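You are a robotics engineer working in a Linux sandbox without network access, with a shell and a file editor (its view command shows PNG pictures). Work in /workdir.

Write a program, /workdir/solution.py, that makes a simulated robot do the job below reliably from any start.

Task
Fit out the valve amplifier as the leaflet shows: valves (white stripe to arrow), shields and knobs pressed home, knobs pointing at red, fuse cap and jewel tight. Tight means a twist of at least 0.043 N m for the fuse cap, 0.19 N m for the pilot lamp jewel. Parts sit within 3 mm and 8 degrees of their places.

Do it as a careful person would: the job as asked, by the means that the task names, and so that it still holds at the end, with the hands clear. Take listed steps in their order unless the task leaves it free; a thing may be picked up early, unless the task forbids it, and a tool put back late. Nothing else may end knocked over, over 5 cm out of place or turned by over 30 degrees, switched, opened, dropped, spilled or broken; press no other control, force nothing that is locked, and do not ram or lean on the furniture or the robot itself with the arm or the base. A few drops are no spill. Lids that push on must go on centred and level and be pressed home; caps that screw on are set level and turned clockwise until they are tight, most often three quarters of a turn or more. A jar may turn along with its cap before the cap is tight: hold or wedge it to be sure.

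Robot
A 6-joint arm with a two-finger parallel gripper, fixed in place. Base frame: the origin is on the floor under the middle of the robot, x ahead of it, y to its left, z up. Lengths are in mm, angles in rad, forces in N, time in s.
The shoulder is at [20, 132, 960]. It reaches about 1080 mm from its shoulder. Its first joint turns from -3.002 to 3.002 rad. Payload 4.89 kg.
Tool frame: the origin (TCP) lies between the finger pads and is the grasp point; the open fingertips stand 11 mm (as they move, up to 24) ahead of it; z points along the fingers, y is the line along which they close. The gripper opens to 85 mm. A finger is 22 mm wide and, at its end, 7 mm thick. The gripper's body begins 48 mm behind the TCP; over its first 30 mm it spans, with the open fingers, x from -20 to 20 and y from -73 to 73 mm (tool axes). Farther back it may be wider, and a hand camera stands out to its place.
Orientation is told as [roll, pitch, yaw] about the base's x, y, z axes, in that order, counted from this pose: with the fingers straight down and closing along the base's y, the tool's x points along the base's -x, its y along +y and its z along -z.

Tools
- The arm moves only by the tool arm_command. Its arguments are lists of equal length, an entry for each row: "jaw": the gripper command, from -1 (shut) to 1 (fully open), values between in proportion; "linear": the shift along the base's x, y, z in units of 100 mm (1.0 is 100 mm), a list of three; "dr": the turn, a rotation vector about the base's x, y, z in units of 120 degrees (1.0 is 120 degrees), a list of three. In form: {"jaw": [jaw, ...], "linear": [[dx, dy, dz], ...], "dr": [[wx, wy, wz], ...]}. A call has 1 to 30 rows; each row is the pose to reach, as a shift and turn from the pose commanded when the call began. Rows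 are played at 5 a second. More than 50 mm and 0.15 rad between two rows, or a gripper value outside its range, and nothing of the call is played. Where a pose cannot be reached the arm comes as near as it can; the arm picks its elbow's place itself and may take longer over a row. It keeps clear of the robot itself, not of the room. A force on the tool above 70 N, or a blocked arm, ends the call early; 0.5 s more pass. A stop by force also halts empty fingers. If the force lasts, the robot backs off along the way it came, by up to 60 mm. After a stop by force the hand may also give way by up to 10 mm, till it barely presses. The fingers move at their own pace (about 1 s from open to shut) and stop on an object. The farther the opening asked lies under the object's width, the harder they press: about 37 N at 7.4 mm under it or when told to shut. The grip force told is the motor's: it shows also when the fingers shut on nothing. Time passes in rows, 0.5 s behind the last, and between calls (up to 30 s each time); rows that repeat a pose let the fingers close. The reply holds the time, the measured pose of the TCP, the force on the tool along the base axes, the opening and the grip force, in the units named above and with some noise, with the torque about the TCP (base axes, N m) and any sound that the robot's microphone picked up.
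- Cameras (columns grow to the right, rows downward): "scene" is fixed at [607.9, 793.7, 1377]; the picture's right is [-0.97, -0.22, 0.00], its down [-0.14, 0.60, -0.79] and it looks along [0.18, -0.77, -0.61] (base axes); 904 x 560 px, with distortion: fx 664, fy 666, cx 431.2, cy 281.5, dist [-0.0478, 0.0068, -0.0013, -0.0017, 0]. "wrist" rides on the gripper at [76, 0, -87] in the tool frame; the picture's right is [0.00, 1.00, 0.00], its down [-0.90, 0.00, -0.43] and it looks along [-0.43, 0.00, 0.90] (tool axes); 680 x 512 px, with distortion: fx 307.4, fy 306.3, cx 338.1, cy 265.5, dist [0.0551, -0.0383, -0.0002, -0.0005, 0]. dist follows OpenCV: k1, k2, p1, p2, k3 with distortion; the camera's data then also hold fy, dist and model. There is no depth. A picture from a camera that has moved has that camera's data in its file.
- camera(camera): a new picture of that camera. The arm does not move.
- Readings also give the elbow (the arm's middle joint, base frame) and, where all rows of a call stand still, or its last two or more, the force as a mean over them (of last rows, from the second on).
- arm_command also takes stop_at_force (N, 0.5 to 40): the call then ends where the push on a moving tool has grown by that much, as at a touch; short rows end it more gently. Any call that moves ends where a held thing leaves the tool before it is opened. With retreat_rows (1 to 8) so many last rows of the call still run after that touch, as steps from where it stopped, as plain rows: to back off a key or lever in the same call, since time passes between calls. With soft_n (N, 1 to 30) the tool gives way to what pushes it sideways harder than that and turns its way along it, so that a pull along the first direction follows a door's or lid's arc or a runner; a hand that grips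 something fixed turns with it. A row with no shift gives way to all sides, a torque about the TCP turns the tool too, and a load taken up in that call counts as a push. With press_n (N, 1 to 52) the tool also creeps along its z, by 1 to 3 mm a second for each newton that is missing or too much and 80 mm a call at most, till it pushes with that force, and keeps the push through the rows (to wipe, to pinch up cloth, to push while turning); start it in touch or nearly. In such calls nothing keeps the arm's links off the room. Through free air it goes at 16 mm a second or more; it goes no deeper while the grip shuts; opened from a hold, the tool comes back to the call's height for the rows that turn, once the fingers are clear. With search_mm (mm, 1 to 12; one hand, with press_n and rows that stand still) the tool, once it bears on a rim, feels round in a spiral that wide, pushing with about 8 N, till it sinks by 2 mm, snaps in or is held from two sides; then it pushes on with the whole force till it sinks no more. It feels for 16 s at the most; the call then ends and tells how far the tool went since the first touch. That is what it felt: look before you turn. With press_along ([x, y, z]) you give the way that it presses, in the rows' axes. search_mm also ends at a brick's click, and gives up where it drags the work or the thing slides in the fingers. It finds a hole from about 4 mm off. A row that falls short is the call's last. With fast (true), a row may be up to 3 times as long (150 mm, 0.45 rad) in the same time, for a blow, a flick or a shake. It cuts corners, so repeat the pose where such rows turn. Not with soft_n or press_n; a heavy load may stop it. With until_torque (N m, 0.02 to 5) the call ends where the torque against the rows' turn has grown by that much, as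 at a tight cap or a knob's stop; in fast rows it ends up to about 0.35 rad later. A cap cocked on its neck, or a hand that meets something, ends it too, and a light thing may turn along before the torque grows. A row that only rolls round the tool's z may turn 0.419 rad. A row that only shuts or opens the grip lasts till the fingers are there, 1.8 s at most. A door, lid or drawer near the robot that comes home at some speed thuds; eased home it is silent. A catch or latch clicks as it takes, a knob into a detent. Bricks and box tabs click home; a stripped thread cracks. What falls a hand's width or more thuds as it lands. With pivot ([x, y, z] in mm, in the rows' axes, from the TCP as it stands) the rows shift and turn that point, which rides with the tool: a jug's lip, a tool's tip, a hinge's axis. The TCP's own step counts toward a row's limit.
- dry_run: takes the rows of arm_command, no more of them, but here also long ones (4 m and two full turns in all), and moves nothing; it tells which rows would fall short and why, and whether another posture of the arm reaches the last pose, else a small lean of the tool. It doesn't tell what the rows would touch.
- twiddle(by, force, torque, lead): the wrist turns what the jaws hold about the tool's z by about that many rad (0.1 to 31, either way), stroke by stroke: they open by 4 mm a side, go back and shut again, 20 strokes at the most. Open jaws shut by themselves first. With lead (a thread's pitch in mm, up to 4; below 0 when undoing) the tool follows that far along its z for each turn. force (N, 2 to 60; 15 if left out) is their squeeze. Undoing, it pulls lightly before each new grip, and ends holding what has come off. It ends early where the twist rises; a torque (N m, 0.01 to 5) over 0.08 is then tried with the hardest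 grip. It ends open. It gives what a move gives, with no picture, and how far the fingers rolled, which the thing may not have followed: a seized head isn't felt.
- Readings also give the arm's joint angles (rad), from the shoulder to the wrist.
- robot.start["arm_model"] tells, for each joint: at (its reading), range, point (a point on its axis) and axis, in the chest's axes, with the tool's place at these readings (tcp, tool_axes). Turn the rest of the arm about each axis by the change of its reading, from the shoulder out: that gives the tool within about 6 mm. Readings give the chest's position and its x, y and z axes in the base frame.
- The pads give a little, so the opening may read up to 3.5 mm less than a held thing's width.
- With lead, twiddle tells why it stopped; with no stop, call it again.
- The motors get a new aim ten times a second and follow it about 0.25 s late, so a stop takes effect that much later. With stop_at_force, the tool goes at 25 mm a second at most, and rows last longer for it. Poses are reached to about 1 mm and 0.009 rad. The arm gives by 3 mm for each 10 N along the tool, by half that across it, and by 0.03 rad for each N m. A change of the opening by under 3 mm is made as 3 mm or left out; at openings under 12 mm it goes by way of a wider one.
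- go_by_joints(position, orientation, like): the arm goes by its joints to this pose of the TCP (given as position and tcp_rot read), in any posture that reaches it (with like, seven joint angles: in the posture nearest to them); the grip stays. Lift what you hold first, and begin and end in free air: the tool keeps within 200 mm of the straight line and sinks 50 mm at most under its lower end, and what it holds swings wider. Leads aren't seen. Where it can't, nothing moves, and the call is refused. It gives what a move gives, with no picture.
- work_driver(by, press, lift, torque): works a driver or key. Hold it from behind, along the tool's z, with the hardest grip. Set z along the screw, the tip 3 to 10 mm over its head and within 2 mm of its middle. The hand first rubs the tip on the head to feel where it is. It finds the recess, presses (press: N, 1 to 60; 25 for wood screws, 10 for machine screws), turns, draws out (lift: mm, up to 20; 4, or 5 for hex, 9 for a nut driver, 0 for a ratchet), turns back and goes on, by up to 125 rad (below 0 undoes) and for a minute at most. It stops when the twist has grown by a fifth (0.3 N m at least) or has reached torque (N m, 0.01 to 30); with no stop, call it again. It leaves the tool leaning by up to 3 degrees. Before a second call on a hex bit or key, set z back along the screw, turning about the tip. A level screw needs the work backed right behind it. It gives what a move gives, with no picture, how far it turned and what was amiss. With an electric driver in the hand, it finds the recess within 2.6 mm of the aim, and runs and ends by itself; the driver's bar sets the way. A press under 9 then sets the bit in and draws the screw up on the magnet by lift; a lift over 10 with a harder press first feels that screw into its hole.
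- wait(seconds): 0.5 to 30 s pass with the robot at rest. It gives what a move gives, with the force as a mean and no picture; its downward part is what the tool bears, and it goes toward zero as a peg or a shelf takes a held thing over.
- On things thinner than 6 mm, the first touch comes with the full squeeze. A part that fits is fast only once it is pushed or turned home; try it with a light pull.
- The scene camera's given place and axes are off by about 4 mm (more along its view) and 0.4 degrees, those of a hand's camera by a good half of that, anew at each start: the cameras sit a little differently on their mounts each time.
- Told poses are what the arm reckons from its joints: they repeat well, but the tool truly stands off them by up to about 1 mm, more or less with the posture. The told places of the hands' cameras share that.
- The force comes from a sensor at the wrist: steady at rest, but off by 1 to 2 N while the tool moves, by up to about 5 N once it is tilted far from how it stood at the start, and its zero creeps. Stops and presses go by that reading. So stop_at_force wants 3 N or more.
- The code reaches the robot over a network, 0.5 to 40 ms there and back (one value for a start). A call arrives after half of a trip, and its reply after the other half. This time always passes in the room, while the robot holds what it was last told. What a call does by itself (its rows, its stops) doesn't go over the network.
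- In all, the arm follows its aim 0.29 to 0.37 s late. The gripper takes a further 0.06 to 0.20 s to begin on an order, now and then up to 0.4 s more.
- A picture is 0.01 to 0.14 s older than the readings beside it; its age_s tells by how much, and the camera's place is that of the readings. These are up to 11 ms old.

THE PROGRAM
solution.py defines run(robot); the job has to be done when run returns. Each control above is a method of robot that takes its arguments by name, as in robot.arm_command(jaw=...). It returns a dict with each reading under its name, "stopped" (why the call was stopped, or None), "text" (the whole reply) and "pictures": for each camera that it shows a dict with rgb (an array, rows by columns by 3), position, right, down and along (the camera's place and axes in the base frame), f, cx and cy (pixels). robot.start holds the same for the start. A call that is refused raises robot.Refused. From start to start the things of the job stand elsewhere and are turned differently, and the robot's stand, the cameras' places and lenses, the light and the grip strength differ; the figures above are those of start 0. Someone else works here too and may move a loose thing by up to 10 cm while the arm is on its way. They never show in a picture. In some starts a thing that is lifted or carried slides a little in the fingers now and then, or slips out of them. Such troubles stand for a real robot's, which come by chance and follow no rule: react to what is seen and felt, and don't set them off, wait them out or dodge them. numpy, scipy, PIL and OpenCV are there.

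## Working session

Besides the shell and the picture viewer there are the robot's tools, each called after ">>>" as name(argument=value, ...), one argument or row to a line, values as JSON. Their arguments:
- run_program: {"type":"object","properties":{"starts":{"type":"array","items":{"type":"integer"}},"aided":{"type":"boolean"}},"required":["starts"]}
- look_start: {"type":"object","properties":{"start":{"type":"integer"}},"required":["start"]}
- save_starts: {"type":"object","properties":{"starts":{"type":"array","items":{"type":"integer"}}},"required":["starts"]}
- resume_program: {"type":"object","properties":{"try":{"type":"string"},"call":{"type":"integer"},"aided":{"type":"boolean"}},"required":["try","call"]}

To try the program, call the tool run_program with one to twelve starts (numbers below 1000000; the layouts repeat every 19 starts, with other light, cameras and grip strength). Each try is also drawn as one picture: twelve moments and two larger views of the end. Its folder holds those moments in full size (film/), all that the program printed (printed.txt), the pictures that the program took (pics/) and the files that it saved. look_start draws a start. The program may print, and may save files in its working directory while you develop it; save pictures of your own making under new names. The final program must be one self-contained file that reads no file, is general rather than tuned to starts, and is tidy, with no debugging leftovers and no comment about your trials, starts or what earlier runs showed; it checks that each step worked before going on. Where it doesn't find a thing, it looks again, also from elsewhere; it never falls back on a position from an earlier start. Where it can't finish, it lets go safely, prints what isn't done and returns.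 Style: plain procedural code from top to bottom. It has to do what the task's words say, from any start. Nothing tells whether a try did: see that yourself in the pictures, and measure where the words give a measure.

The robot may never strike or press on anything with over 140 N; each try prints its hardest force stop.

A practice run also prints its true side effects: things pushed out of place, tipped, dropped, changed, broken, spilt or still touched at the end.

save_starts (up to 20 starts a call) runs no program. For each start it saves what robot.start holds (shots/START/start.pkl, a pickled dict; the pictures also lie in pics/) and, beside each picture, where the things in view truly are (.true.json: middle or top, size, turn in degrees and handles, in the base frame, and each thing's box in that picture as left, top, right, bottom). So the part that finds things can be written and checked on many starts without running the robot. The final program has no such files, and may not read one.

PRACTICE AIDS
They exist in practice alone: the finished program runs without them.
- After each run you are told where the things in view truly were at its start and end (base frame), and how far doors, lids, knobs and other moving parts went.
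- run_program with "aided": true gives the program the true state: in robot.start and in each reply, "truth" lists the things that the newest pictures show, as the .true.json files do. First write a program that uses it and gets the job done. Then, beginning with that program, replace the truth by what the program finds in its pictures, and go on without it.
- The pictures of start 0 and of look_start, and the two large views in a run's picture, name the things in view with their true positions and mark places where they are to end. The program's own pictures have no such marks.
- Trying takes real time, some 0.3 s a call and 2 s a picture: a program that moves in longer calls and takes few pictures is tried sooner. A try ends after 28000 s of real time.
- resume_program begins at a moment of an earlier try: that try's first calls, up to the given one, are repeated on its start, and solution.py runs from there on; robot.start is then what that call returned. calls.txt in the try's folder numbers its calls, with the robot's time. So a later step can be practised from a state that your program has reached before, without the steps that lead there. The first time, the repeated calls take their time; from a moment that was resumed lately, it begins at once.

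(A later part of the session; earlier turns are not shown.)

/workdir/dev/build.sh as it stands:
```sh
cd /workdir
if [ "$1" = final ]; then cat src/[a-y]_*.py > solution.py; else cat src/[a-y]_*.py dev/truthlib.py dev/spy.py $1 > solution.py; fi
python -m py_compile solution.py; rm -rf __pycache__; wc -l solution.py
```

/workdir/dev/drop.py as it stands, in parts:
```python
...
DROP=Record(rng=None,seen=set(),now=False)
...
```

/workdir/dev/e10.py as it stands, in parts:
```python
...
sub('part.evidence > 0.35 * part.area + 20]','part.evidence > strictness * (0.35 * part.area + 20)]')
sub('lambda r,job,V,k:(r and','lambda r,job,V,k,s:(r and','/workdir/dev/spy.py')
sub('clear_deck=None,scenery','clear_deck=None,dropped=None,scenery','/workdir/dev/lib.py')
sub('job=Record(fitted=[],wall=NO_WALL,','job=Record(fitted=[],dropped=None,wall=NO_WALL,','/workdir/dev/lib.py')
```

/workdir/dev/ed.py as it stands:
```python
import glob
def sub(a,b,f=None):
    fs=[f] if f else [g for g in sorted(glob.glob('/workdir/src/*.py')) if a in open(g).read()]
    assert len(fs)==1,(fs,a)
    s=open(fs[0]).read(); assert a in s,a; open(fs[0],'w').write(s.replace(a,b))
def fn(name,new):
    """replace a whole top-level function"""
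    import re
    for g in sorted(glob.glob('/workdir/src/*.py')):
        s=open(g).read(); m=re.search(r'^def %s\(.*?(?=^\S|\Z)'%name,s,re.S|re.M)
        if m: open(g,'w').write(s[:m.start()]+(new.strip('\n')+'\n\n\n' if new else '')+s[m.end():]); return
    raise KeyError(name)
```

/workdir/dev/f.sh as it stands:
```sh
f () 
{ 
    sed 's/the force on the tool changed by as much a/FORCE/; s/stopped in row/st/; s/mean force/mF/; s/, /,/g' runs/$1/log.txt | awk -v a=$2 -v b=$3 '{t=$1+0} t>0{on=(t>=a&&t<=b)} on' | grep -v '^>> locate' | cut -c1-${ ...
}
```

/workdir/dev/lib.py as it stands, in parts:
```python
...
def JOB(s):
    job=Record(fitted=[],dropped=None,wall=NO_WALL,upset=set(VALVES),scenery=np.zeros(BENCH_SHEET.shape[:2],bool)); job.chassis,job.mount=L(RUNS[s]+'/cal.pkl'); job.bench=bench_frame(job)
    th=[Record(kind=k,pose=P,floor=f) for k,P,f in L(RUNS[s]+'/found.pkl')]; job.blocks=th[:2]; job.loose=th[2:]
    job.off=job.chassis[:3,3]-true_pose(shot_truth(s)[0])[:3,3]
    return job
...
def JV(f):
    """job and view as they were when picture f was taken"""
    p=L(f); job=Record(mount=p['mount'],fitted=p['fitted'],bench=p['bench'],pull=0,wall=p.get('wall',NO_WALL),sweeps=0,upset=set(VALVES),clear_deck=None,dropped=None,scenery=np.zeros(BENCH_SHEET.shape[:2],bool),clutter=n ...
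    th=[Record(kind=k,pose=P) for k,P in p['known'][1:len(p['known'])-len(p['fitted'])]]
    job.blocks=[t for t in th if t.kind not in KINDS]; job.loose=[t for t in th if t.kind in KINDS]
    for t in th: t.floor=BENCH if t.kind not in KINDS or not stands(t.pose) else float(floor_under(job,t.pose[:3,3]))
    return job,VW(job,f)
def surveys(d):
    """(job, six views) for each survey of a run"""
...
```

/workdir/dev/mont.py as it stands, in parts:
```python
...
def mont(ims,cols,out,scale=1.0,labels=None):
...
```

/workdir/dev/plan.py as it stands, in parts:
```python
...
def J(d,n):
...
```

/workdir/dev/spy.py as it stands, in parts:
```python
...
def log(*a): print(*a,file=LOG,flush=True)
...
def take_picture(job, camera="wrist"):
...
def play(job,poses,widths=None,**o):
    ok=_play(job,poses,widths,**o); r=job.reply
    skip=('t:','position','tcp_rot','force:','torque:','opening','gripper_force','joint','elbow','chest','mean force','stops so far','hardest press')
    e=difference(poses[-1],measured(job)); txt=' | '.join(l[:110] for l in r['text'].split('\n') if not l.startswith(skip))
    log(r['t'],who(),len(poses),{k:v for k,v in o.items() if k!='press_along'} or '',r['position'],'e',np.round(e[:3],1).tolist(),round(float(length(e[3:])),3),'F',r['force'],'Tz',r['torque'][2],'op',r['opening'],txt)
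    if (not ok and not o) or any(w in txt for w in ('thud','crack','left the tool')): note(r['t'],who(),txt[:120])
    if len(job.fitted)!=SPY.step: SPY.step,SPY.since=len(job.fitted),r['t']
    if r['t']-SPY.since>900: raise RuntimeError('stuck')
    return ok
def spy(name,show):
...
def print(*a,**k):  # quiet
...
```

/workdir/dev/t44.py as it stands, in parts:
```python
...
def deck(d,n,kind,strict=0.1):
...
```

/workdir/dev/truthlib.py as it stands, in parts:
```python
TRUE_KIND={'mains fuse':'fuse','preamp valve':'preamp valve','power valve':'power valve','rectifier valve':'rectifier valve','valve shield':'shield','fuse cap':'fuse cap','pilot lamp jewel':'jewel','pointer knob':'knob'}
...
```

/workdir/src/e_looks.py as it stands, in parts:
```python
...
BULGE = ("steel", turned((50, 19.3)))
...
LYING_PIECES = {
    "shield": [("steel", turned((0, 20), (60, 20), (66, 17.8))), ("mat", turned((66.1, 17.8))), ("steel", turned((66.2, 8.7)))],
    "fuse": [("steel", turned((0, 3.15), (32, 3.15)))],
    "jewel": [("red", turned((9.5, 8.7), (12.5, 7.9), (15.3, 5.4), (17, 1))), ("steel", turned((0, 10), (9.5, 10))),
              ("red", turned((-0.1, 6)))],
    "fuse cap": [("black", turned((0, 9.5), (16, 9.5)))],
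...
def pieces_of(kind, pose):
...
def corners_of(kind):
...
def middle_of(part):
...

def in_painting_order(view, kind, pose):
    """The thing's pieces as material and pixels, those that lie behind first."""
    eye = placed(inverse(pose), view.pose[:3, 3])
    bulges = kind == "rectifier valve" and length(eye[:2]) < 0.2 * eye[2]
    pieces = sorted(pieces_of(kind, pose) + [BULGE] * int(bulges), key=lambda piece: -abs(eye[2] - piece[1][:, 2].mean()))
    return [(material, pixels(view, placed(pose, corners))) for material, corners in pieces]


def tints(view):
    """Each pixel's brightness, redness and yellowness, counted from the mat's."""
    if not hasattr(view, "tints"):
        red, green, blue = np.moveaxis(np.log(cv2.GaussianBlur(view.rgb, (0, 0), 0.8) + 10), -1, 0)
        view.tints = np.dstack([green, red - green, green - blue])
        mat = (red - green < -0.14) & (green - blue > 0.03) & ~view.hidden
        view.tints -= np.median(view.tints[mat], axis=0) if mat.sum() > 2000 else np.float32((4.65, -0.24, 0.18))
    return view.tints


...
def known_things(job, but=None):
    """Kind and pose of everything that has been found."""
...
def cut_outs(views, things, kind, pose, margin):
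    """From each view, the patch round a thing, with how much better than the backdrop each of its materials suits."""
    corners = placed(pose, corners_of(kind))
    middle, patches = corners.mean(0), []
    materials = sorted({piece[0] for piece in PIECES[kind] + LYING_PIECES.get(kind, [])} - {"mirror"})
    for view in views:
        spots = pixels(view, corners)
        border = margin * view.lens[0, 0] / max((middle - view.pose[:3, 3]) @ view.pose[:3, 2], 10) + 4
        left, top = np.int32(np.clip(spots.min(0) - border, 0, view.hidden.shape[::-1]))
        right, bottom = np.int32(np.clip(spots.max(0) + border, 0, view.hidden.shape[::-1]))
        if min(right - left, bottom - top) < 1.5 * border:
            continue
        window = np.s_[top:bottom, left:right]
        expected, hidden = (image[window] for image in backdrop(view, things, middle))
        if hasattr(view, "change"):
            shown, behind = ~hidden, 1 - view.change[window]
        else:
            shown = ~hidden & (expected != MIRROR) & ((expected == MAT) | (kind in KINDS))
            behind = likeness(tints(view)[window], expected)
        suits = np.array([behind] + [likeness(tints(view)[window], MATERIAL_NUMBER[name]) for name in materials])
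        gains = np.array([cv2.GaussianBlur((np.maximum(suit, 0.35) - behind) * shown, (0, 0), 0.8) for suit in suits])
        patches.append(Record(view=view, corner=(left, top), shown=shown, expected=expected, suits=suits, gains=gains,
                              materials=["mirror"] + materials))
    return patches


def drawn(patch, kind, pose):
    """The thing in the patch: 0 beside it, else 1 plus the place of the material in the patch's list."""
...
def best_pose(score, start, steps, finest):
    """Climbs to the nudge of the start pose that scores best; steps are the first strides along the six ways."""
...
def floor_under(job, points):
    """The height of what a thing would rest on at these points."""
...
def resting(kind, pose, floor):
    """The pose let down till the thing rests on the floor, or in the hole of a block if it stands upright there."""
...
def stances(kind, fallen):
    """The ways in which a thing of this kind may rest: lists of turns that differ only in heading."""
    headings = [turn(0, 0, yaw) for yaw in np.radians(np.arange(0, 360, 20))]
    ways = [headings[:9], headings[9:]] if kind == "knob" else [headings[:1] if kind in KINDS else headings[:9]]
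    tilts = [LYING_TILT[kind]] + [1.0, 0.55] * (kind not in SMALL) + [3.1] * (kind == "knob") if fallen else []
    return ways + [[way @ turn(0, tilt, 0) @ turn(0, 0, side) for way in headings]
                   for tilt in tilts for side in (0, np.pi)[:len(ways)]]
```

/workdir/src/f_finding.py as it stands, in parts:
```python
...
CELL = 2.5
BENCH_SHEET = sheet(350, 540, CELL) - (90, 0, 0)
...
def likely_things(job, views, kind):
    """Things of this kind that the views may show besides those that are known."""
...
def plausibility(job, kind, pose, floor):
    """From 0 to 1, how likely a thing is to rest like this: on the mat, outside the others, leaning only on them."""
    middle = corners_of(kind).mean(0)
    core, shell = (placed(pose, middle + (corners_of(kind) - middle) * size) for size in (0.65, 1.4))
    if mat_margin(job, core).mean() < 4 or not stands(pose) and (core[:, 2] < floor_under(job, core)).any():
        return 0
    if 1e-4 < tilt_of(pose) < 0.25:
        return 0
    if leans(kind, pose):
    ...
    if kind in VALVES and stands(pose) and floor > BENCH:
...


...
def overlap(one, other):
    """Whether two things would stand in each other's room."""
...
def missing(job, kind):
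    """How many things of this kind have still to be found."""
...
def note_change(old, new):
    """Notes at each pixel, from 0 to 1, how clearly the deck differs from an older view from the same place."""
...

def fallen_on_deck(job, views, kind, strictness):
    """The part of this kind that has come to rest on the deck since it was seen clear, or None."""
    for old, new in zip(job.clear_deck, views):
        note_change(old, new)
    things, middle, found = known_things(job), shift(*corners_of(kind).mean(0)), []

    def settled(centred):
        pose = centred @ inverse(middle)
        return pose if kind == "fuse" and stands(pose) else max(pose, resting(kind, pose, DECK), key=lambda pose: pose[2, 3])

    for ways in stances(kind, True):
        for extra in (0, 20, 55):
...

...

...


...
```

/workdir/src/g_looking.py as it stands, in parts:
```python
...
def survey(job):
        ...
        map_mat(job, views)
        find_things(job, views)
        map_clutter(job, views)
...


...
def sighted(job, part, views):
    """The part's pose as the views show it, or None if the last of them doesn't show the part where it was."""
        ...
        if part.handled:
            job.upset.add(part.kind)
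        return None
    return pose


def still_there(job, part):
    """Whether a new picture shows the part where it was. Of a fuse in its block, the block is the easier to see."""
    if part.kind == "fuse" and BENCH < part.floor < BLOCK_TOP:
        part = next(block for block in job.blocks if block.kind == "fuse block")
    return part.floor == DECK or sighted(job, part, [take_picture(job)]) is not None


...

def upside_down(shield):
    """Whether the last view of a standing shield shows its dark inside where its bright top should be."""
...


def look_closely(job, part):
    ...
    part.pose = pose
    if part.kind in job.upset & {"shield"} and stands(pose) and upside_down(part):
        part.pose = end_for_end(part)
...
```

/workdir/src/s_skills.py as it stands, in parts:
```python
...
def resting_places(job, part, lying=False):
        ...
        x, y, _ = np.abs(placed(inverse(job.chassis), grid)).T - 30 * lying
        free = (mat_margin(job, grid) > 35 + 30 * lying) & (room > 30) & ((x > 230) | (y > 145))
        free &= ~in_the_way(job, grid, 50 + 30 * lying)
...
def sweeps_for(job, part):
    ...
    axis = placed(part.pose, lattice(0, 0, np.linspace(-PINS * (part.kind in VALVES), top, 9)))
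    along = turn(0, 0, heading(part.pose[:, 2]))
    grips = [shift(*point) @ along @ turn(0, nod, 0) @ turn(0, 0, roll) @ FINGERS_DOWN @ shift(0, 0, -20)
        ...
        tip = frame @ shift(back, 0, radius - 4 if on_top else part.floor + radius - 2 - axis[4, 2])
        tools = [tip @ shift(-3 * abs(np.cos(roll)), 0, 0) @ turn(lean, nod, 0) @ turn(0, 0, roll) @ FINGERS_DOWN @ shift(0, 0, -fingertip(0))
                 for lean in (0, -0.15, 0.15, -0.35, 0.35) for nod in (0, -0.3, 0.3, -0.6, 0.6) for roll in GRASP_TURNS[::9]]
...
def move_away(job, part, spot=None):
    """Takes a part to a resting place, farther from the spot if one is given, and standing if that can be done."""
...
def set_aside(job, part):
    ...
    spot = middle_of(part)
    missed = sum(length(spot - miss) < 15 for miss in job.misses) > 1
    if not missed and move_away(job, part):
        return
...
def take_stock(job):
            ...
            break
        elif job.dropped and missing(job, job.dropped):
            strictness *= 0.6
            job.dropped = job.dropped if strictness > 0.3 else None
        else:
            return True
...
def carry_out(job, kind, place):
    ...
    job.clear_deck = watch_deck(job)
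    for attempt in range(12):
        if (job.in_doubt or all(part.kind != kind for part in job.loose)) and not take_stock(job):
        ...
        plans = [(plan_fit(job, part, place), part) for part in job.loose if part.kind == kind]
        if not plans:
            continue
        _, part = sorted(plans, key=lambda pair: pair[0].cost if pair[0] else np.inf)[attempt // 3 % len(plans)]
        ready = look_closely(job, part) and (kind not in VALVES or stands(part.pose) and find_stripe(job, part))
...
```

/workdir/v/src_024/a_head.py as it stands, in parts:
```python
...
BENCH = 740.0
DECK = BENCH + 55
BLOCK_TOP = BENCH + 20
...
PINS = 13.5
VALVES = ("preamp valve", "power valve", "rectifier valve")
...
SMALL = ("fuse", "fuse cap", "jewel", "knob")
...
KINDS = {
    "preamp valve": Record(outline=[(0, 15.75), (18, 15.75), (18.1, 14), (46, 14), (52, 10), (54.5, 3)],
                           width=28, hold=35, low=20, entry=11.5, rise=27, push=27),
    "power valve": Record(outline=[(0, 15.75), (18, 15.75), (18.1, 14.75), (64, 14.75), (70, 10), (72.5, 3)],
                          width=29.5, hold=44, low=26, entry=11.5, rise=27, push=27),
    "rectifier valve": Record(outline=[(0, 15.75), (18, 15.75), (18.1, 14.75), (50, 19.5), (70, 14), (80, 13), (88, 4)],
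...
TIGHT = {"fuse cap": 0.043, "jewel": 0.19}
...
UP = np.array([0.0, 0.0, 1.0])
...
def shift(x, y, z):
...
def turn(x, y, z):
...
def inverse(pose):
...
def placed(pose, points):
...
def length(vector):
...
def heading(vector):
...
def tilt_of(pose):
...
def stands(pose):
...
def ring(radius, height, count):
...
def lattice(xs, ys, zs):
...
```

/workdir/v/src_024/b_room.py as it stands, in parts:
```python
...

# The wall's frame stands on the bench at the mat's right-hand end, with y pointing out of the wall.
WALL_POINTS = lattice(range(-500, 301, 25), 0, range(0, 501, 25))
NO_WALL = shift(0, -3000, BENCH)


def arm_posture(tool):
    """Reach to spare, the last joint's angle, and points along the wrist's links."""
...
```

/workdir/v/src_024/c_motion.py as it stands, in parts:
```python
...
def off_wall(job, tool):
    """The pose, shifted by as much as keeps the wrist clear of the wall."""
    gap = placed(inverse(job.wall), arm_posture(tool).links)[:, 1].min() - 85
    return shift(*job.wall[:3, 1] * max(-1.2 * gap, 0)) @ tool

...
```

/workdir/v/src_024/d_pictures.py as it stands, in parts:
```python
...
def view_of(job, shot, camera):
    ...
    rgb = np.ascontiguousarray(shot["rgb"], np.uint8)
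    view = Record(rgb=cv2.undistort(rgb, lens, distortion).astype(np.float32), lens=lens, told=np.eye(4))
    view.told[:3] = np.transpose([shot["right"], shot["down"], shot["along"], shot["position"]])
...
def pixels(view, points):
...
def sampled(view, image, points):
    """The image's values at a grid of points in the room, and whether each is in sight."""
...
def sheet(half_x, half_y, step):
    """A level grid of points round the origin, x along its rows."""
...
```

View /workdir/v/a.png

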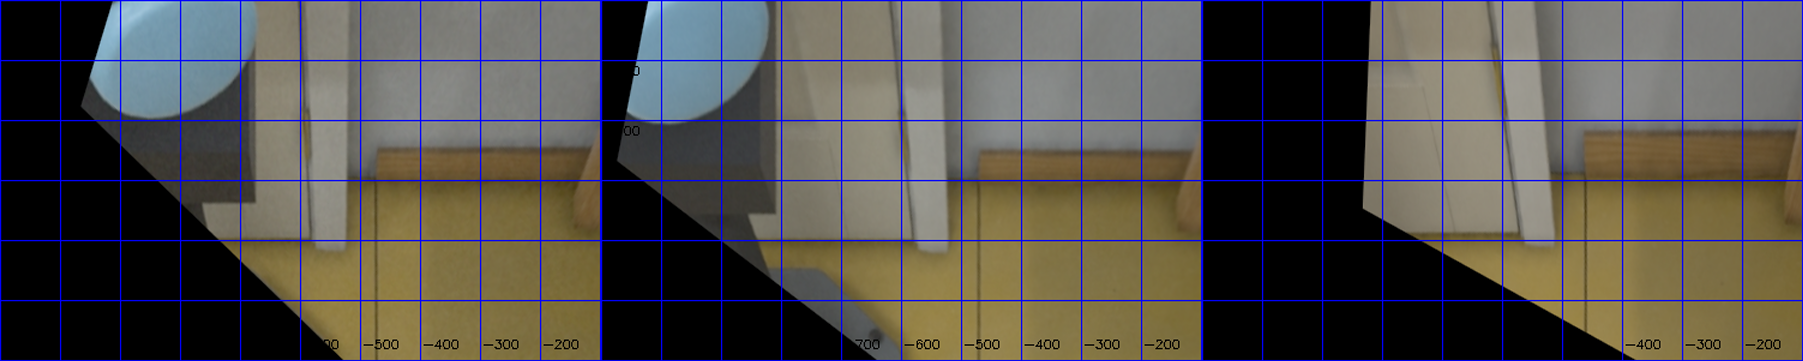

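```bash
cd /workdir && . dev/f.sh; f 025_start76 935 990 170| grep -v "^PIC\|look_from\|^    \|look_at" | head -40; f 025_start76 1354 1520 150| grep -v "^PIC\|look_from\|^    \|look_at\|>> s\|NOTE s\|>> w" | head -30; grep -A12 "DROP fuse cap" runs/025_start{76,82}/log.txt | grep PIC; grep NOTE runs/025_start78/log.txt | tail -32 | cut -c6-100 | tr '\n' ';'
```

```text
945.5 press<feel_into 6 {'press_n': 10,'search_mm': 4} [861.6,330.1,860.9] e [-0.3,-6.1,-5.9] 0.006 F [-1.1,-2.9,8.0] Tz 0.0 op 37.6 the tool went since the first touch: 
947.0 press<feel_into 4 {'press_n': 1} [861.7,330.1,860.9] e [0.2,0.6,0.0] 0.001 F [0.1,-1.7,1.6] Tz 0.0 op 37.6 
950.4 press<press_home 14 {'press_n': 27} [862.9,330.9,860.0] e [1.1,1.2,-0.9] 0.012 F [-2.0,-2.3,27.4] Tz 0.01 op 37.6 
952.2 press<press_home 6 {'press_n': 1} [862.7,330.9,860.0] e [0.1,0.5,0.0] 0.003 F [4.8,1.4,0.3] Tz -0.03 op 37.6 
955.7 press<press_home 14 {'press_n': 35} [864.9,331.5,858.6] e [1.3,0.5,-1.4] 0.007 F [-1.3,0.3,34.8] Tz -0.03 op 37.6 
957.5 press<press_home 6 {'press_n': 1} [864.6,331.7,858.7] e [-0.1,0.3,0.1] 0.006 F [5.7,2.4,1.3] Tz -0.05 op 37.6 
966.3 travel<carry 36  [705.6,242.7,855.2] e [-0.1,0.2,0.6] 0.005 F [-0.3,0.1,0.4] Tz 0.01 op 37.6 
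967.4 move<feel_into 2  [705.6,242.9,852.9] e [-0.1,0.4,0.3] 0.005 F [0.0,1.2,0.3] Tz 0.01 op 37.6 
969.7 feel_into<put_down 12 {'stop_at_force': 5} [705.9,242.8,827.3] e [0.2,0.3,12.7] 0.005 F [0.1,1.0,1.0] Tz 0.01 op 37.6 st 9: FORCEs was asked; the commanded pose now
972.0 press<feel_into 8 {'press_n': 7} [706.1,242.9,827.2] e [0.1,-0.1,-0.1] 0.0 F [-0.8,1.2,6.5] Tz 0.01 op 37.6 
973.6 press<feel_into 5 {'press_n': 7} [706.2,243.0,827.1] e [0.2,-0.1,-0.1] 0.001 F [-0.6,1.3,6.5] Tz 0.01 op 37.6 
980.1 press<feel_into 6 {'press_n': 10,'search_mm': 6} [702.0,245.3,815.4] e [-4.2,2.3,-11.7] 0.009 F [-0.2,0.7,1.5] Tz 0.02 op 37.6 the tool went since the first touch: 
981.5 press<feel_into 4 {'press_n': 1} [702.0,245.3,815.5] e [-0.0,-0.1,0.1] 0.0 F [-0.3,1.0,0.2] Tz 0.03 op 37.6 
982.8 set_fingers<let_go 1  [702.0,245.3,815.4] e [0.0,0.0,-0.1] 0.0 F [-0.1,0.9,0.0] Tz 0.02 op 46.8 
984.4 let_go<put_down 5  [702.1,245.4,878.9] e [0.0,0.5,0.4] 0.0 F [-0.6,0.7,-0.1] Tz 0.0 op 46.8 
NOTE FAIL rectif 984
>> fit 0.9s (None,'cost 1.1 tilt 0')
>> look_closely 0.1s (True,'rectifier valve [702.3 238.4 760. ] t0 err [-0.1  0.3 -0.2  0.7 -0. ]')
1354.7 travel<carry 15  [887.9,313.1,926.0] e [0.1,0.4,-0.0] 0.006 F [0.4,0.7,-0.4] Tz -0.02 op 33.2 heard: thud
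NOTE 1354.7 travel<carry heard: thud
1355.5 travel<carry 1  [887.8,312.7,926.4] e [0.0,0.0,0.4] 0.002 F [0.0,0.5,-0.4] Tz -0.03 op 33.2 
1356.4 travel<carry 1  [887.6,312.5,951.1] e [-0.2,-0.2,0.1] 0.002 F [0.3,0.7,-0.7] Tz -0.02 op 33.6 
1357.8 travel<carry 1  [887.6,312.5,951.2] e [-0.2,-0.2,0.2] 0.002 F [0.3,0.7,-0.9] Tz -0.03 op 0.0 
NOTE DROP fuse cap 1357.8
1359.3 set_fingers<let_go 1  [887.6,312.6,951.2] e [-0.2,-0.1,0.2] 0.002 F [0.2,0.7,-0.8] Tz -0.03 op 28.0 
1360.4 let_go<put_down 2  [887.7,312.7,972.4] e [-0.1,0.0,-0.1] 0.002 F [-0.2,0.3,-0.5] Tz -0.02 op 28.0 
NOTE FAIL fuse c 1360
>> fit 0.3s (None,'cost 1.2 tilt 10')
NOTE deck [  -2.2    0.7   -3.1    0.  -120.5] 0.82
>> fallen_on_deck 0.5s (None,'fuse cap [771.3 237.9 811.1] t120 err [  -2.2    0.7   -3.1    0.  -120.5]')
NOTE NOGRASP
>> relocate 0.7s (False,3,None)
1393.0 travel<coax 29  [734.6,228.6,862.2] e [0.4,-0.1,0.1] 0.003 F [0.5,2.0,-0.8] Tz -0.13 op 0.0 
1395.7 move<coax 10 {'stop_at_force': 4} [734.6,228.8,822.3] e [0.4,0.1,0.2] 0.003 F [0.6,2.0,-0.7] Tz -0.13 op 0.0 
1397.3 move<coax 5 {'stop_at_force': 10} [749.3,231.4,822.6] e [0.2,0.4,0.5] 0.003 F [0.4,2.4,-1.3] Tz -0.16 op 0.0 
1399.2 move<coax 6  [746.5,230.6,862.1] e [0.4,0.1,0.0] 0.003 F [0.4,1.8,-1.5] Tz -0.13 op 0.0 
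NOTE coax False [14.8  2.3]
>> coax 0.1s None
NOTE aside?
NOTE deck [ -2.7   1.8  -3.3   0.  -55. ] 0.86
>> fallen_on_deck 0.5s (None,'fuse cap [787.1 226.3 802.7] t55 err [ -2.7   1.8  -3.3   0.  -55. ]')
NOTE NOGRASP
>> relocate 1.1s (False,3,None)
NOTE aside?
NOTE deck [ -2.1   1.6  -3.1   0.  -62.1] 0.87
>> fallen_on_deck 0.5s (None,'fuse cap [784.3 225.3 803.3] t62 err [ -2.1   1.6  -3.1   0.  -62.1]')
NOTE NOGRASP
>> relocate 1.1s (False,3,None)
runs/025_start76/log.txt-PIC 171 watch
runs/025_start76/log.txt-PIC 172 watch
runs/025_start76/log.txt-PIC 173 watch
runs/025_start76/log.txt-PIC 174 watch
runs/025_start82/log.txt-PIC 115 watch
runs/025_start82/log.txt-PIC 116 watch
runs/025_start82/log.txt-PIC 117 watch
runs/025_start82/log.txt-PIC 118 watch
DROP fuse 1081.1;FAIL fuse 1083;survey;misplaced fuse [641.  428.8 740. ] t0 err [ -20.5 -387.7    4.    -0.     0. ];aside;1266.8 travel<carry heard: thud;DROP fuse cap 1270.1;FAIL fuse c 1272;survey;coax True [ -0. -26.];aside?;survey;coax True [-30.   0.];aside?;survey;DROP knob 1882.7;FAIL knob 1885;deck [  1.6   0.7   6.6  -0.  -37.7] 0.55;aside?;survey;misplaced knob [ 697.6 -157.9  756.3] t178 err [ -3.7  -0.1   6.7  -0.  -87.6];aside;coax True [ -8.1 134.8];aside?;survey;aside;aside;aside;2301.3 travel<carry heard: thud;DROP knob 2304.4;FAIL knob 2306;survey;
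```

```bash
cd /workdir/dev && export OMP_NUM_THREADS=1 && cat > t50.py <<'E'
from plan import *
ims=[]
for d,pt in (('025_start76',(633.5,534.3,740)),('025_start78',(641,428.8,740))):
    job=J(d,0); _,V=list(surveys('../runs/'+d))[0]
    im,_=sampled(V[0],V[0].rgb,placed(job.bench,BENCH_SHEET)); im=np.uint8(im[...,::-1]).copy(); im[job.scenery,2]=200; im[~job.mat,0]=200
    c=(placed(inverse(job.bench),pt)-BENCH_SHEET[0,0])/CELL; cv2.circle(im,(int(c[0]),int(c[1])),2,(0,255,255),-1); ims.append(im)
mont(ims,2,'../v/a.png',2)
E
python t50.py
```

```text
(no output)
```

View /workdir/v/a.png

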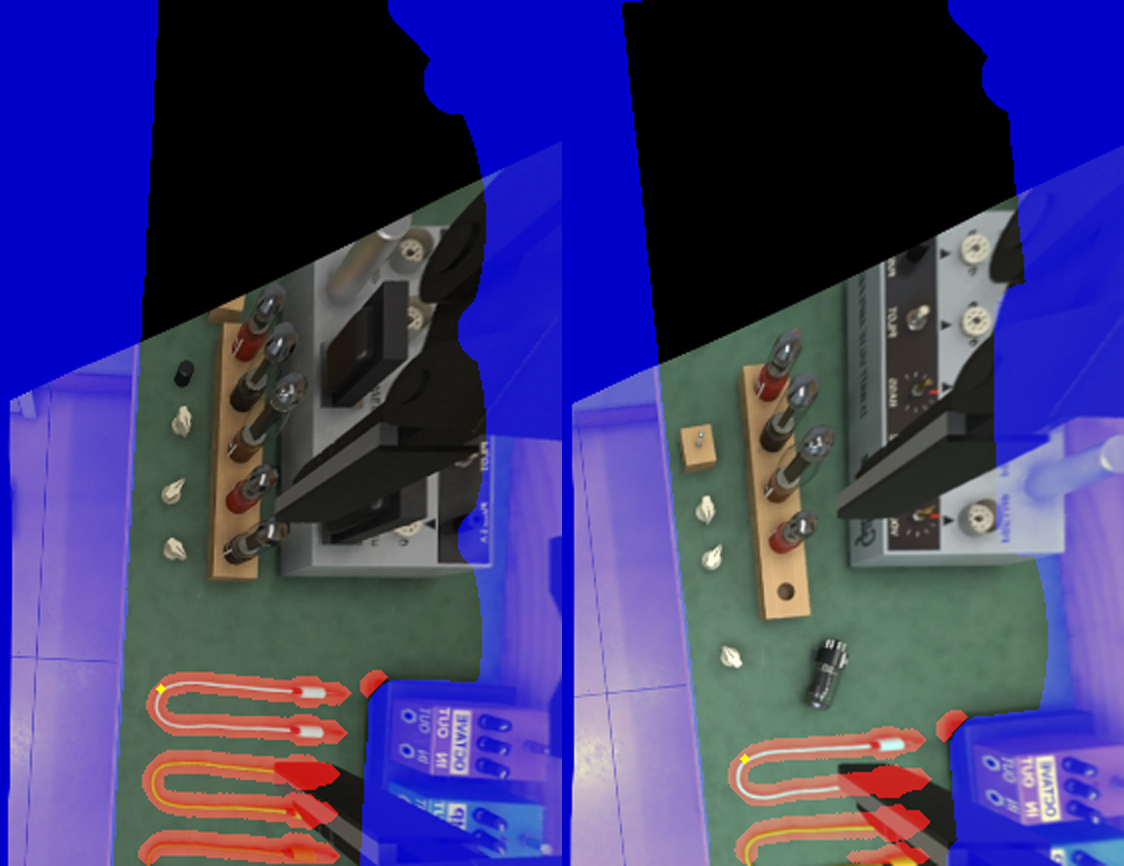

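```bash
cd /workdir/dev && export OMP_NUM_THREADS=1 && cat > e12.py <<'E'
from ed import *
sub('''# The wall's frame stands on the bench at the mat's right-hand end, with y pointing out of the wall.
WALL_POINTS = lattice(range(-500, 301, 25), 0, range(0, 501, 25))
''','''# The wall's frame stands on the bench at the mat's right-hand end, with y pointing out of the wall.
# Its profile, as x and y, allows for the door frame that stands out of it in front of the bench.
WALL_PROFILE = (-480, -280), (130, 0)
WALL_POINTS = np.array([(x, np.interp(x, *WALL_PROFILE), z) for x in range(-700, 301, 25) for z in range(0, 501, 25)])
''')
sub('''    gap = placed(inverse(job.wall), arm_posture(tool).links)[:, 1].min() - 85
''','''    x, y, _ = placed(inverse(job.wall), arm_posture(tool).links).T
    gap = np.min(y - np.interp(x, *WALL_PROFILE)) - 85
''')
fn('mat_margin','''
def looked_up(job, bench_map, points):
    """What a map of the bench holds at these points."""
    cells = (placed(inverse(job.bench), points) - BENCH_SHEET[0, 0]) / CELL
    return ndimage.map_coordinates(np.float32(bench_map), (cells[:, 1], cells[:, 0]), order=0)


def mat_margin(job, points):
    """How far inside the mat's edge the points lie."""
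    return looked_up(job, ndimage.distance_transform_edt(job.mat, CELL), points)
''')
sub('''    if 1e-4 < tilt_of(pose) < 0.25:
''','''    if 1e-4 < tilt_of(pose) < 0.25 or looked_up(job, job.scenery, core).mean() > 0.6:
''')
fn('upside_down','''
def shows_top(shield):
    """Whether the last view, from above a shield that stands on end, shows its bright top and not its dark inside."""
    view, end = shield.views[-1], shift(*shield.pose[:2, 3], shield.floor + 66)
    (inner, outer), _ = sampled(view, view.rgb[..., 1], placed(end, [ring(radius, 0, 24) for radius in (7, 14.5)]))
    return np.median(outer - 2 * inner) > 0
''')
sub('''    if part.kind in job.upset & {"shield"} and stands(pose) and upside_down(part):''','''    if part.kind in job.upset & {"shield"} and abs(pose[2, 2]) > 0.999 and stands(pose) != shows_top(part):''')
sub('''    return ways + [[way @ turn(0, tilt, 0)''','''    on_its_head = [[turn(0, np.pi, 0)]] * (fallen and kind == "shield")
    return ways + on_its_head + [[way @ turn(0, tilt, 0)''')
sub('''                   for tilt in tilts for side in''','''                                 for tilt in tilts for side in''')
fn('find_things','''
def missed_at(job, point):
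    """How often the hand has come away empty from here."""
    return sum(length(point - miss) < 15 for miss in job.misses)


def add_things(job, views, kinds):
    """Adds the likeliest things of these kinds that the views show, as far as any are missing."""
    found = [thing for kind in kinds if missing(job, kind) for thing in likely_things(job, views, kind)]
    rivals = []
    for thing in sorted(found, key=lambda thing: -thing.evidence * thing.trust ** 0.5):
        if not any(overlap(thing, other) for other in rivals + job.loose * (thing.kind in KINDS)):
            rivals.append(thing)
    for thing in sorted(rivals, key=lambda thing: -thing.trust):
        if missing(job, thing.kind):
            (job.loose if thing.kind in KINDS else job.blocks).append(thing)


def find_things(job, views):
    """Finds the things on the mat, the big ones first. The thin fuse is taken to be in its block unless it was missed there."""
    for kinds in (("valve block",), ("fuse block",), ("shield",), VALVES, ("knob", "jewel", "fuse cap")):
        add_things(job, views, kinds)
    for block in job.blocks:
        top = block.pose[2, 3]
        fuse = Record(kind="fuse", pose=resting("fuse", block.pose, top), floor=top, views=views, handled=False)
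        if block.kind == "fuse block" and missing(job, "fuse") and not missed_at(job, middle_of(fuse)):
            job.loose.append(fuse)
    add_things(job, views, {"fuse"} & job.upset)
''')
sub('''    missed = sum(length(spot - miss) < 15 for miss in job.misses) > 1
    if not missed and move_away(job, part):''','''    if missed_at(job, spot) < 3 and move_away(job, part):''')
sub('''        job.upset.add(part.kind)
        job.misses.append(middle_of(part))
''','''        job.upset.add(part.kind)
    job.misses.append(middle_of(part))
''')
sub('''    if part.kind == "fuse" and BENCH < part.floor < BLOCK_TOP:
        part = next(block for block in job.blocks if block.kind == "fuse block")
    return part.floor == DECK or sighted(job, part, [take_picture(job)]) is not None''','''    if part.floor == DECK or not stands(part.pose) and missed_at(job, middle_of(part)):
        return True
    if part.kind == "fuse" and BENCH < part.floor < BLOCK_TOP:
        part = next(block for block in job.blocks if block.kind == "fuse block")
    return sighted(job, part, [take_picture(job)]) is not None''')
sub('''        elif job.dropped and missing(job, job.dropped):
            strictness *= 0.6
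            job.dropped = job.dropped if strictness > 0.3 else None
''','''        elif job.dropped and missing(job, job.dropped) and strictness > 0.5:
            strictness *= 0.6
''')
sub('''        if not plans:
            continue''','''        if not plans:
            job.misses = []
            continue''')
sub('''    for attempt in range(12):''','''    for attempt in range(20):''')
# deck search
fn('fallen_on_deck','''
def fallen_on_deck(job, views, kind, strictness):
    """The part of this kind that has come to rest on the deck since it was seen clear, or None."""
    for old, new in zip(job.clear_deck, views):
        note_change(old, new)
    found = [best_account(job, views, kind, ways, above) for ways in stances(kind, True) for above in (0, 20, 55, BENCH - DECK)]
    found = [part for part in found if part.evidence > strictness * (0.35 * part.area + 20)]
    found = [part for part in found if part.floor == DECK and not any(
        other.evidence > part.evidence and length((middle_of(other) - middle_of(part))[:2]) < 60 for other in found)]
    return max(found, key=lambda part: part.evidence, default=None)
''')
sub('''def fallen_on_deck(''','''def best_account(job, views, kind, ways, above):
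    """The part, resting in one of these ways about that far above the deck, that best accounts for what has changed."""
    middle, upright = shift(*corners_of(kind).mean(0)), stands(ways[0])
    grid = placed(job.chassis, sheet(230, 145, CELL)) + UP * ((resting(kind, ways[0], 0) @ middle)[2, 3] + above)
    values, in_sight = np.swapaxes([sampled(view, view.change, grid) for view in views], 0, 1)
    votes = ndimage.gaussian_filter(((values * in_sight).sum(0) / (in_sight.sum(0) + 1)) ** 2, KINDS[kind].width / 3 / CELL)
    spot = shift(*grid.reshape(-1, 3)[np.argmax(votes * ((floor_under(job, grid) == DECK) == (above >= 0)))])

    def settled(centred):
        pose = centred @ inverse(middle)
        rest = resting(kind, pose, DECK if above >= 0 else BENCH)
        return pose if kind == "fuse" and upright or pose[2, 3] > rest[2, 3] else rest

    def score(centred):
        return evidence(patches, kind, settled(centred))

    patches = cut_outs(views, known_things(job), kind, settled(spot), 20 if kind in SMALL else 55)
    tip = 0.15 * (abs(ways[0][2, 2]) < 0.999)
    pose = settled(best_pose(score, max((spot @ way for way in ways), key=score), (5, 5, 5, tip, tip, 0.15), 0.1))
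    return Record(kind=kind, pose=pose, floor=floor_under(job, (pose @ middle)[:3, 3]) if above >= 0 else BENCH,
                  evidence=evidence(patches, kind, pose) * (1.2 if upright and kind in TIGHT else 1),
                  area=sum(np.count_nonzero(drawn(patch, kind, pose) * patch.shown) for patch in patches))


def fallen_on_deck(''')
sub('''    along = turn(0, 0, heading(part.pose[:, 2]))''','''    along = turn(0, 0, heading(job.chassis[:, 0] if stands(part.pose) else part.pose[:, 2]))''')
sub('''shift(-3 * abs(np.cos(roll)), 0, 0)''','''shift(-3 * abs(np.cos(roll)), -18 * lean, 0)''')
sub("r['t']-SPY.since>900","r['t']-SPY.since>1300",'/workdir/dev/spy.py')
sub('dropped=None,scenery','dropped=None,misses=[],scenery','/workdir/dev/lib.py')
sub('dropped=None,wall=NO_WALL,','dropped=None,misses=[],wall=NO_WALL,','/workdir/dev/lib.py')
E
python e12.py; cat > t51.py <<'E'
from t44 import *
# every first deck search after a drop
for d in sorted(sum([glob.glob('../runs/'+a+'*') for a in sys.argv[1:]],[])):
    drop=None
    for l in open(d+'/log.txt'):
        if l.startswith('NOTE DROP'): drop=' '.join(l.split()[2:-1])
        if drop and l.startswith('PIC') and 'watch' in l:
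            n=int(l.split()[1]); import io,contextlib
            with contextlib.redirect_stdout(io.StringIO()): job,V,p=deck(d[8:],n,drop,1)
            T={(tuple(t['centre']),t['tilt']) for v in V for t in v.truth if TRUE_KIND.get(t['name'])==drop and t['centre'][2]>795 and floor_under(job,np.array(t['centre']))==DECK and not any(k==drop and length((placed(job.chassis,pl)-t['centre'])[:2])<5 for k,pl in job.fitted)}
            print(d[8:],n,drop,p and (placed(p.pose,(0,0,(KINDS[drop].outline[-1][0]-PINS*(drop in VALVES))/2)).round().tolist(),int(np.degrees(tilt_of(p.pose))),'%.2f'%(p.evidence/p.area)),list(T)[:1],flush=True); drop=None
E
(python t51.py 023 > ../v/o1.txt 2>&1 &  python t51.py 025 > ../v/o2.txt 2>&1; wait); cat ../v/o1.txt ../v/o2.txt
```

```text
023_start57 49 power valve None []
023_start58 49 power valve None []
023_start58 77 power valve ([966.0, 75.0, 834.0], 31, '0.83') [((963.0, 76.0, 836.0), 30)]
023_start58 112 rectifier valve ([948.0, -18.0, 810.0], 91, '0.83') [((948.0, -21.0, 814.0), 86)]
023_start58 145 fuse ([891.0, 6.0, 806.0], 101, '0.64') [((890.0, 7.0, 807.0), 123)]
023_start61 44 shield None []
023_start62 19 preamp valve None []
023_start64 58 shield None []
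023_start64 85 power valve None []
023_start64 112 power valve ([851.0, 326.0, 814.0], 84, '0.90') [((852.0, 325.0, 811.0), 91)]
023_start64 149 fuse None [((892.0, 361.0, 812.0), 0)]
023_start68 70 shield None []
025_start76 34 shield None []
025_start76 91 power valve ([840.0, 234.0, 825.0], 53, '0.85') [((842.0, 235.0, 826.0), 54)]
025_start76 129 fuse None []
025_start76 171 fuse cap ([771.0, 232.0, 803.0], 0, '1.06') [((770.0, 232.0, 804.0), 0)]
025_start77 34 shield None []
025_start78 34 shield None []
025_start78 90 power valve ([959.0, -16.0, 810.0], 91, '0.85') [((957.0, -14.0, 811.0), 91)]
025_start78 129 fuse None []
025_start78 155 fuse cap None []
025_start78 219 knob ([827.0, 102.0, 807.0], 100, '0.55') [((825.0, 102.0, 812.0), 63)]
025_start78 267 knob None []
025_start80 28 preamp valve ([793.0, 307.0, 818.0], 91, '0.79') [((793.0, 307.0, 819.0), 95)]
025_start80 64 shield None []
025_start82 52 shield ([908.0, 313.0, 872.0], 112, '0.49') [((913.0, 311.0, 860.0), 34)]
025_start82 115 fuse cap ([870.0, 110.0, 814.0], 0, '0.50') [((870.0, 111.0, 819.0), 0)]
025_start89 27 preamp valve ([950.0, 288.0, 825.0], 49, '0.74') [((951.0, 289.0, 818.0), 112)]
025_start89 116 shield ([929.0, 269.0, 838.0], 152, '0.55') [((930.0, 280.0, 830.0), 0)]
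025_start89 142 shield None []
025_start91 27 preamp valve ([762.0, 183.0, 811.0], 90, '0.80') [((761.0, 185.0, 811.0), 93)]
025_start91 53 shield ([794.0, 303.0, 839.0], 77, '0.53') [((794.0, 316.0, 830.0), 0)]
025_start91 79 shield ([735.0, 147.0, 835.0], 145, '0.68') [((728.0, 159.0, 829.0), 180)]
025_start92 45 shield None []
```

```bash
cd /workdir/dev && export OMP_NUM_THREADS=1 && cat > e13.py <<'E'
from ed import *
sub('''lens=lens, told=np.eye(4))''','''lens=lens, told=np.eye(4), tints=None, change=None)''')
sub('''    if not hasattr(view, "tints"):''','''    if view.tints is None:''')
sub('''        if hasattr(view, "change"):''','''        if view.change is not None:''')
fn('in_painting_order','''
def in_painting_order(view, kind, pose):
    """The thing's pieces as material and pixels, those that lie behind first. On the deck a shield mirrors only grey."""
    eye, pieces = placed(inverse(pose), view.pose[:3, 3]), pieces_of(kind, pose)
    if kind == "rectifier valve" and length(eye[:2]) < 0.2 * eye[2]:
        pieces = pieces + [BULGE]
    if kind == "shield" and view.change is not None:
        pieces = LYING_PIECES[kind][:1]
    pieces = sorted(pieces, key=lambda piece: -abs(eye[2] - piece[1][:, 2].mean()))
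    return [(material, pixels(view, placed(pose, corners))) for material, corners in pieces]
''')
sub('''(1.2 if upright and kind in TIGHT else 1)''','''(1 if tip else 1.2 if kind in TIGHT else 1.08)''')
E
python e13.py; (python t51.py 023 025_start7 > ../v/o1.txt 2>&1 &  python t51.py 025_start8 025_start9 022_start61 > ../v/o2.txt 2>&1; wait); cat ../v/o1.txt ../v/o2.txt | grep -v "None \[\]"
```

```text
023_start58 77 power valve ([966.0, 75.0, 834.0], 31, '0.83') [((963.0, 76.0, 836.0), 30)]
023_start58 112 rectifier valve ([948.0, -18.0, 810.0], 91, '0.83') [((948.0, -21.0, 814.0), 86)]
023_start58 145 fuse ([891.0, 6.0, 806.0], 101, '0.64') [((890.0, 7.0, 807.0), 123)]
023_start64 112 power valve ([851.0, 326.0, 814.0], 84, '0.90') [((852.0, 325.0, 811.0), 91)]
023_start64 149 fuse None [((892.0, 361.0, 812.0), 0)]
025_start76 91 power valve ([840.0, 234.0, 825.0], 53, '0.85') [((842.0, 235.0, 826.0), 54)]
025_start76 171 fuse cap ([771.0, 232.0, 803.0], 0, '1.06') [((770.0, 232.0, 804.0), 0)]
025_start78 90 power valve ([959.0, -16.0, 810.0], 91, '0.85') [((957.0, -14.0, 811.0), 91)]
025_start78 219 knob ([828.0, 102.0, 807.0], 0, '0.56') [((825.0, 102.0, 812.0), 63)]
022_start61 195 power valve ([846.0, 196.0, 810.0], 91, '0.83') [((845.0, 199.0, 811.0), 93)]
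025_start80 28 preamp valve ([793.0, 307.0, 818.0], 91, '0.79') [((793.0, 307.0, 819.0), 95)]
025_start82 52 shield ([911.0, 308.0, 861.0], 29, '0.64') [((913.0, 311.0, 860.0), 34)]
025_start82 115 fuse cap ([870.0, 110.0, 814.0], 0, '0.50') [((870.0, 111.0, 819.0), 0)]
025_start89 27 preamp valve ([950.0, 288.0, 825.0], 49, '0.74') [((951.0, 289.0, 818.0), 112)]
025_start89 116 shield ([930.0, 280.0, 831.0], 0, '0.73') [((930.0, 280.0, 830.0), 0)]
025_start91 27 preamp valve ([762.0, 183.0, 811.0], 90, '0.80') [((761.0, 185.0, 811.0), 93)]
025_start91 53 shield ([795.0, 314.0, 830.0], 0, '0.77') [((794.0, 316.0, 830.0), 0)]
025_start91 79 shield ([730.0, 157.0, 832.0], 0, '0.79') [((728.0, 159.0, 829.0), 180)]
```

```bash
cd /workdir && sed -i 's/\[:700\]/[:450]/' dev/spy.py && sh dev/build.sh dev/drop.py
```

```text
1811 solution.py
```

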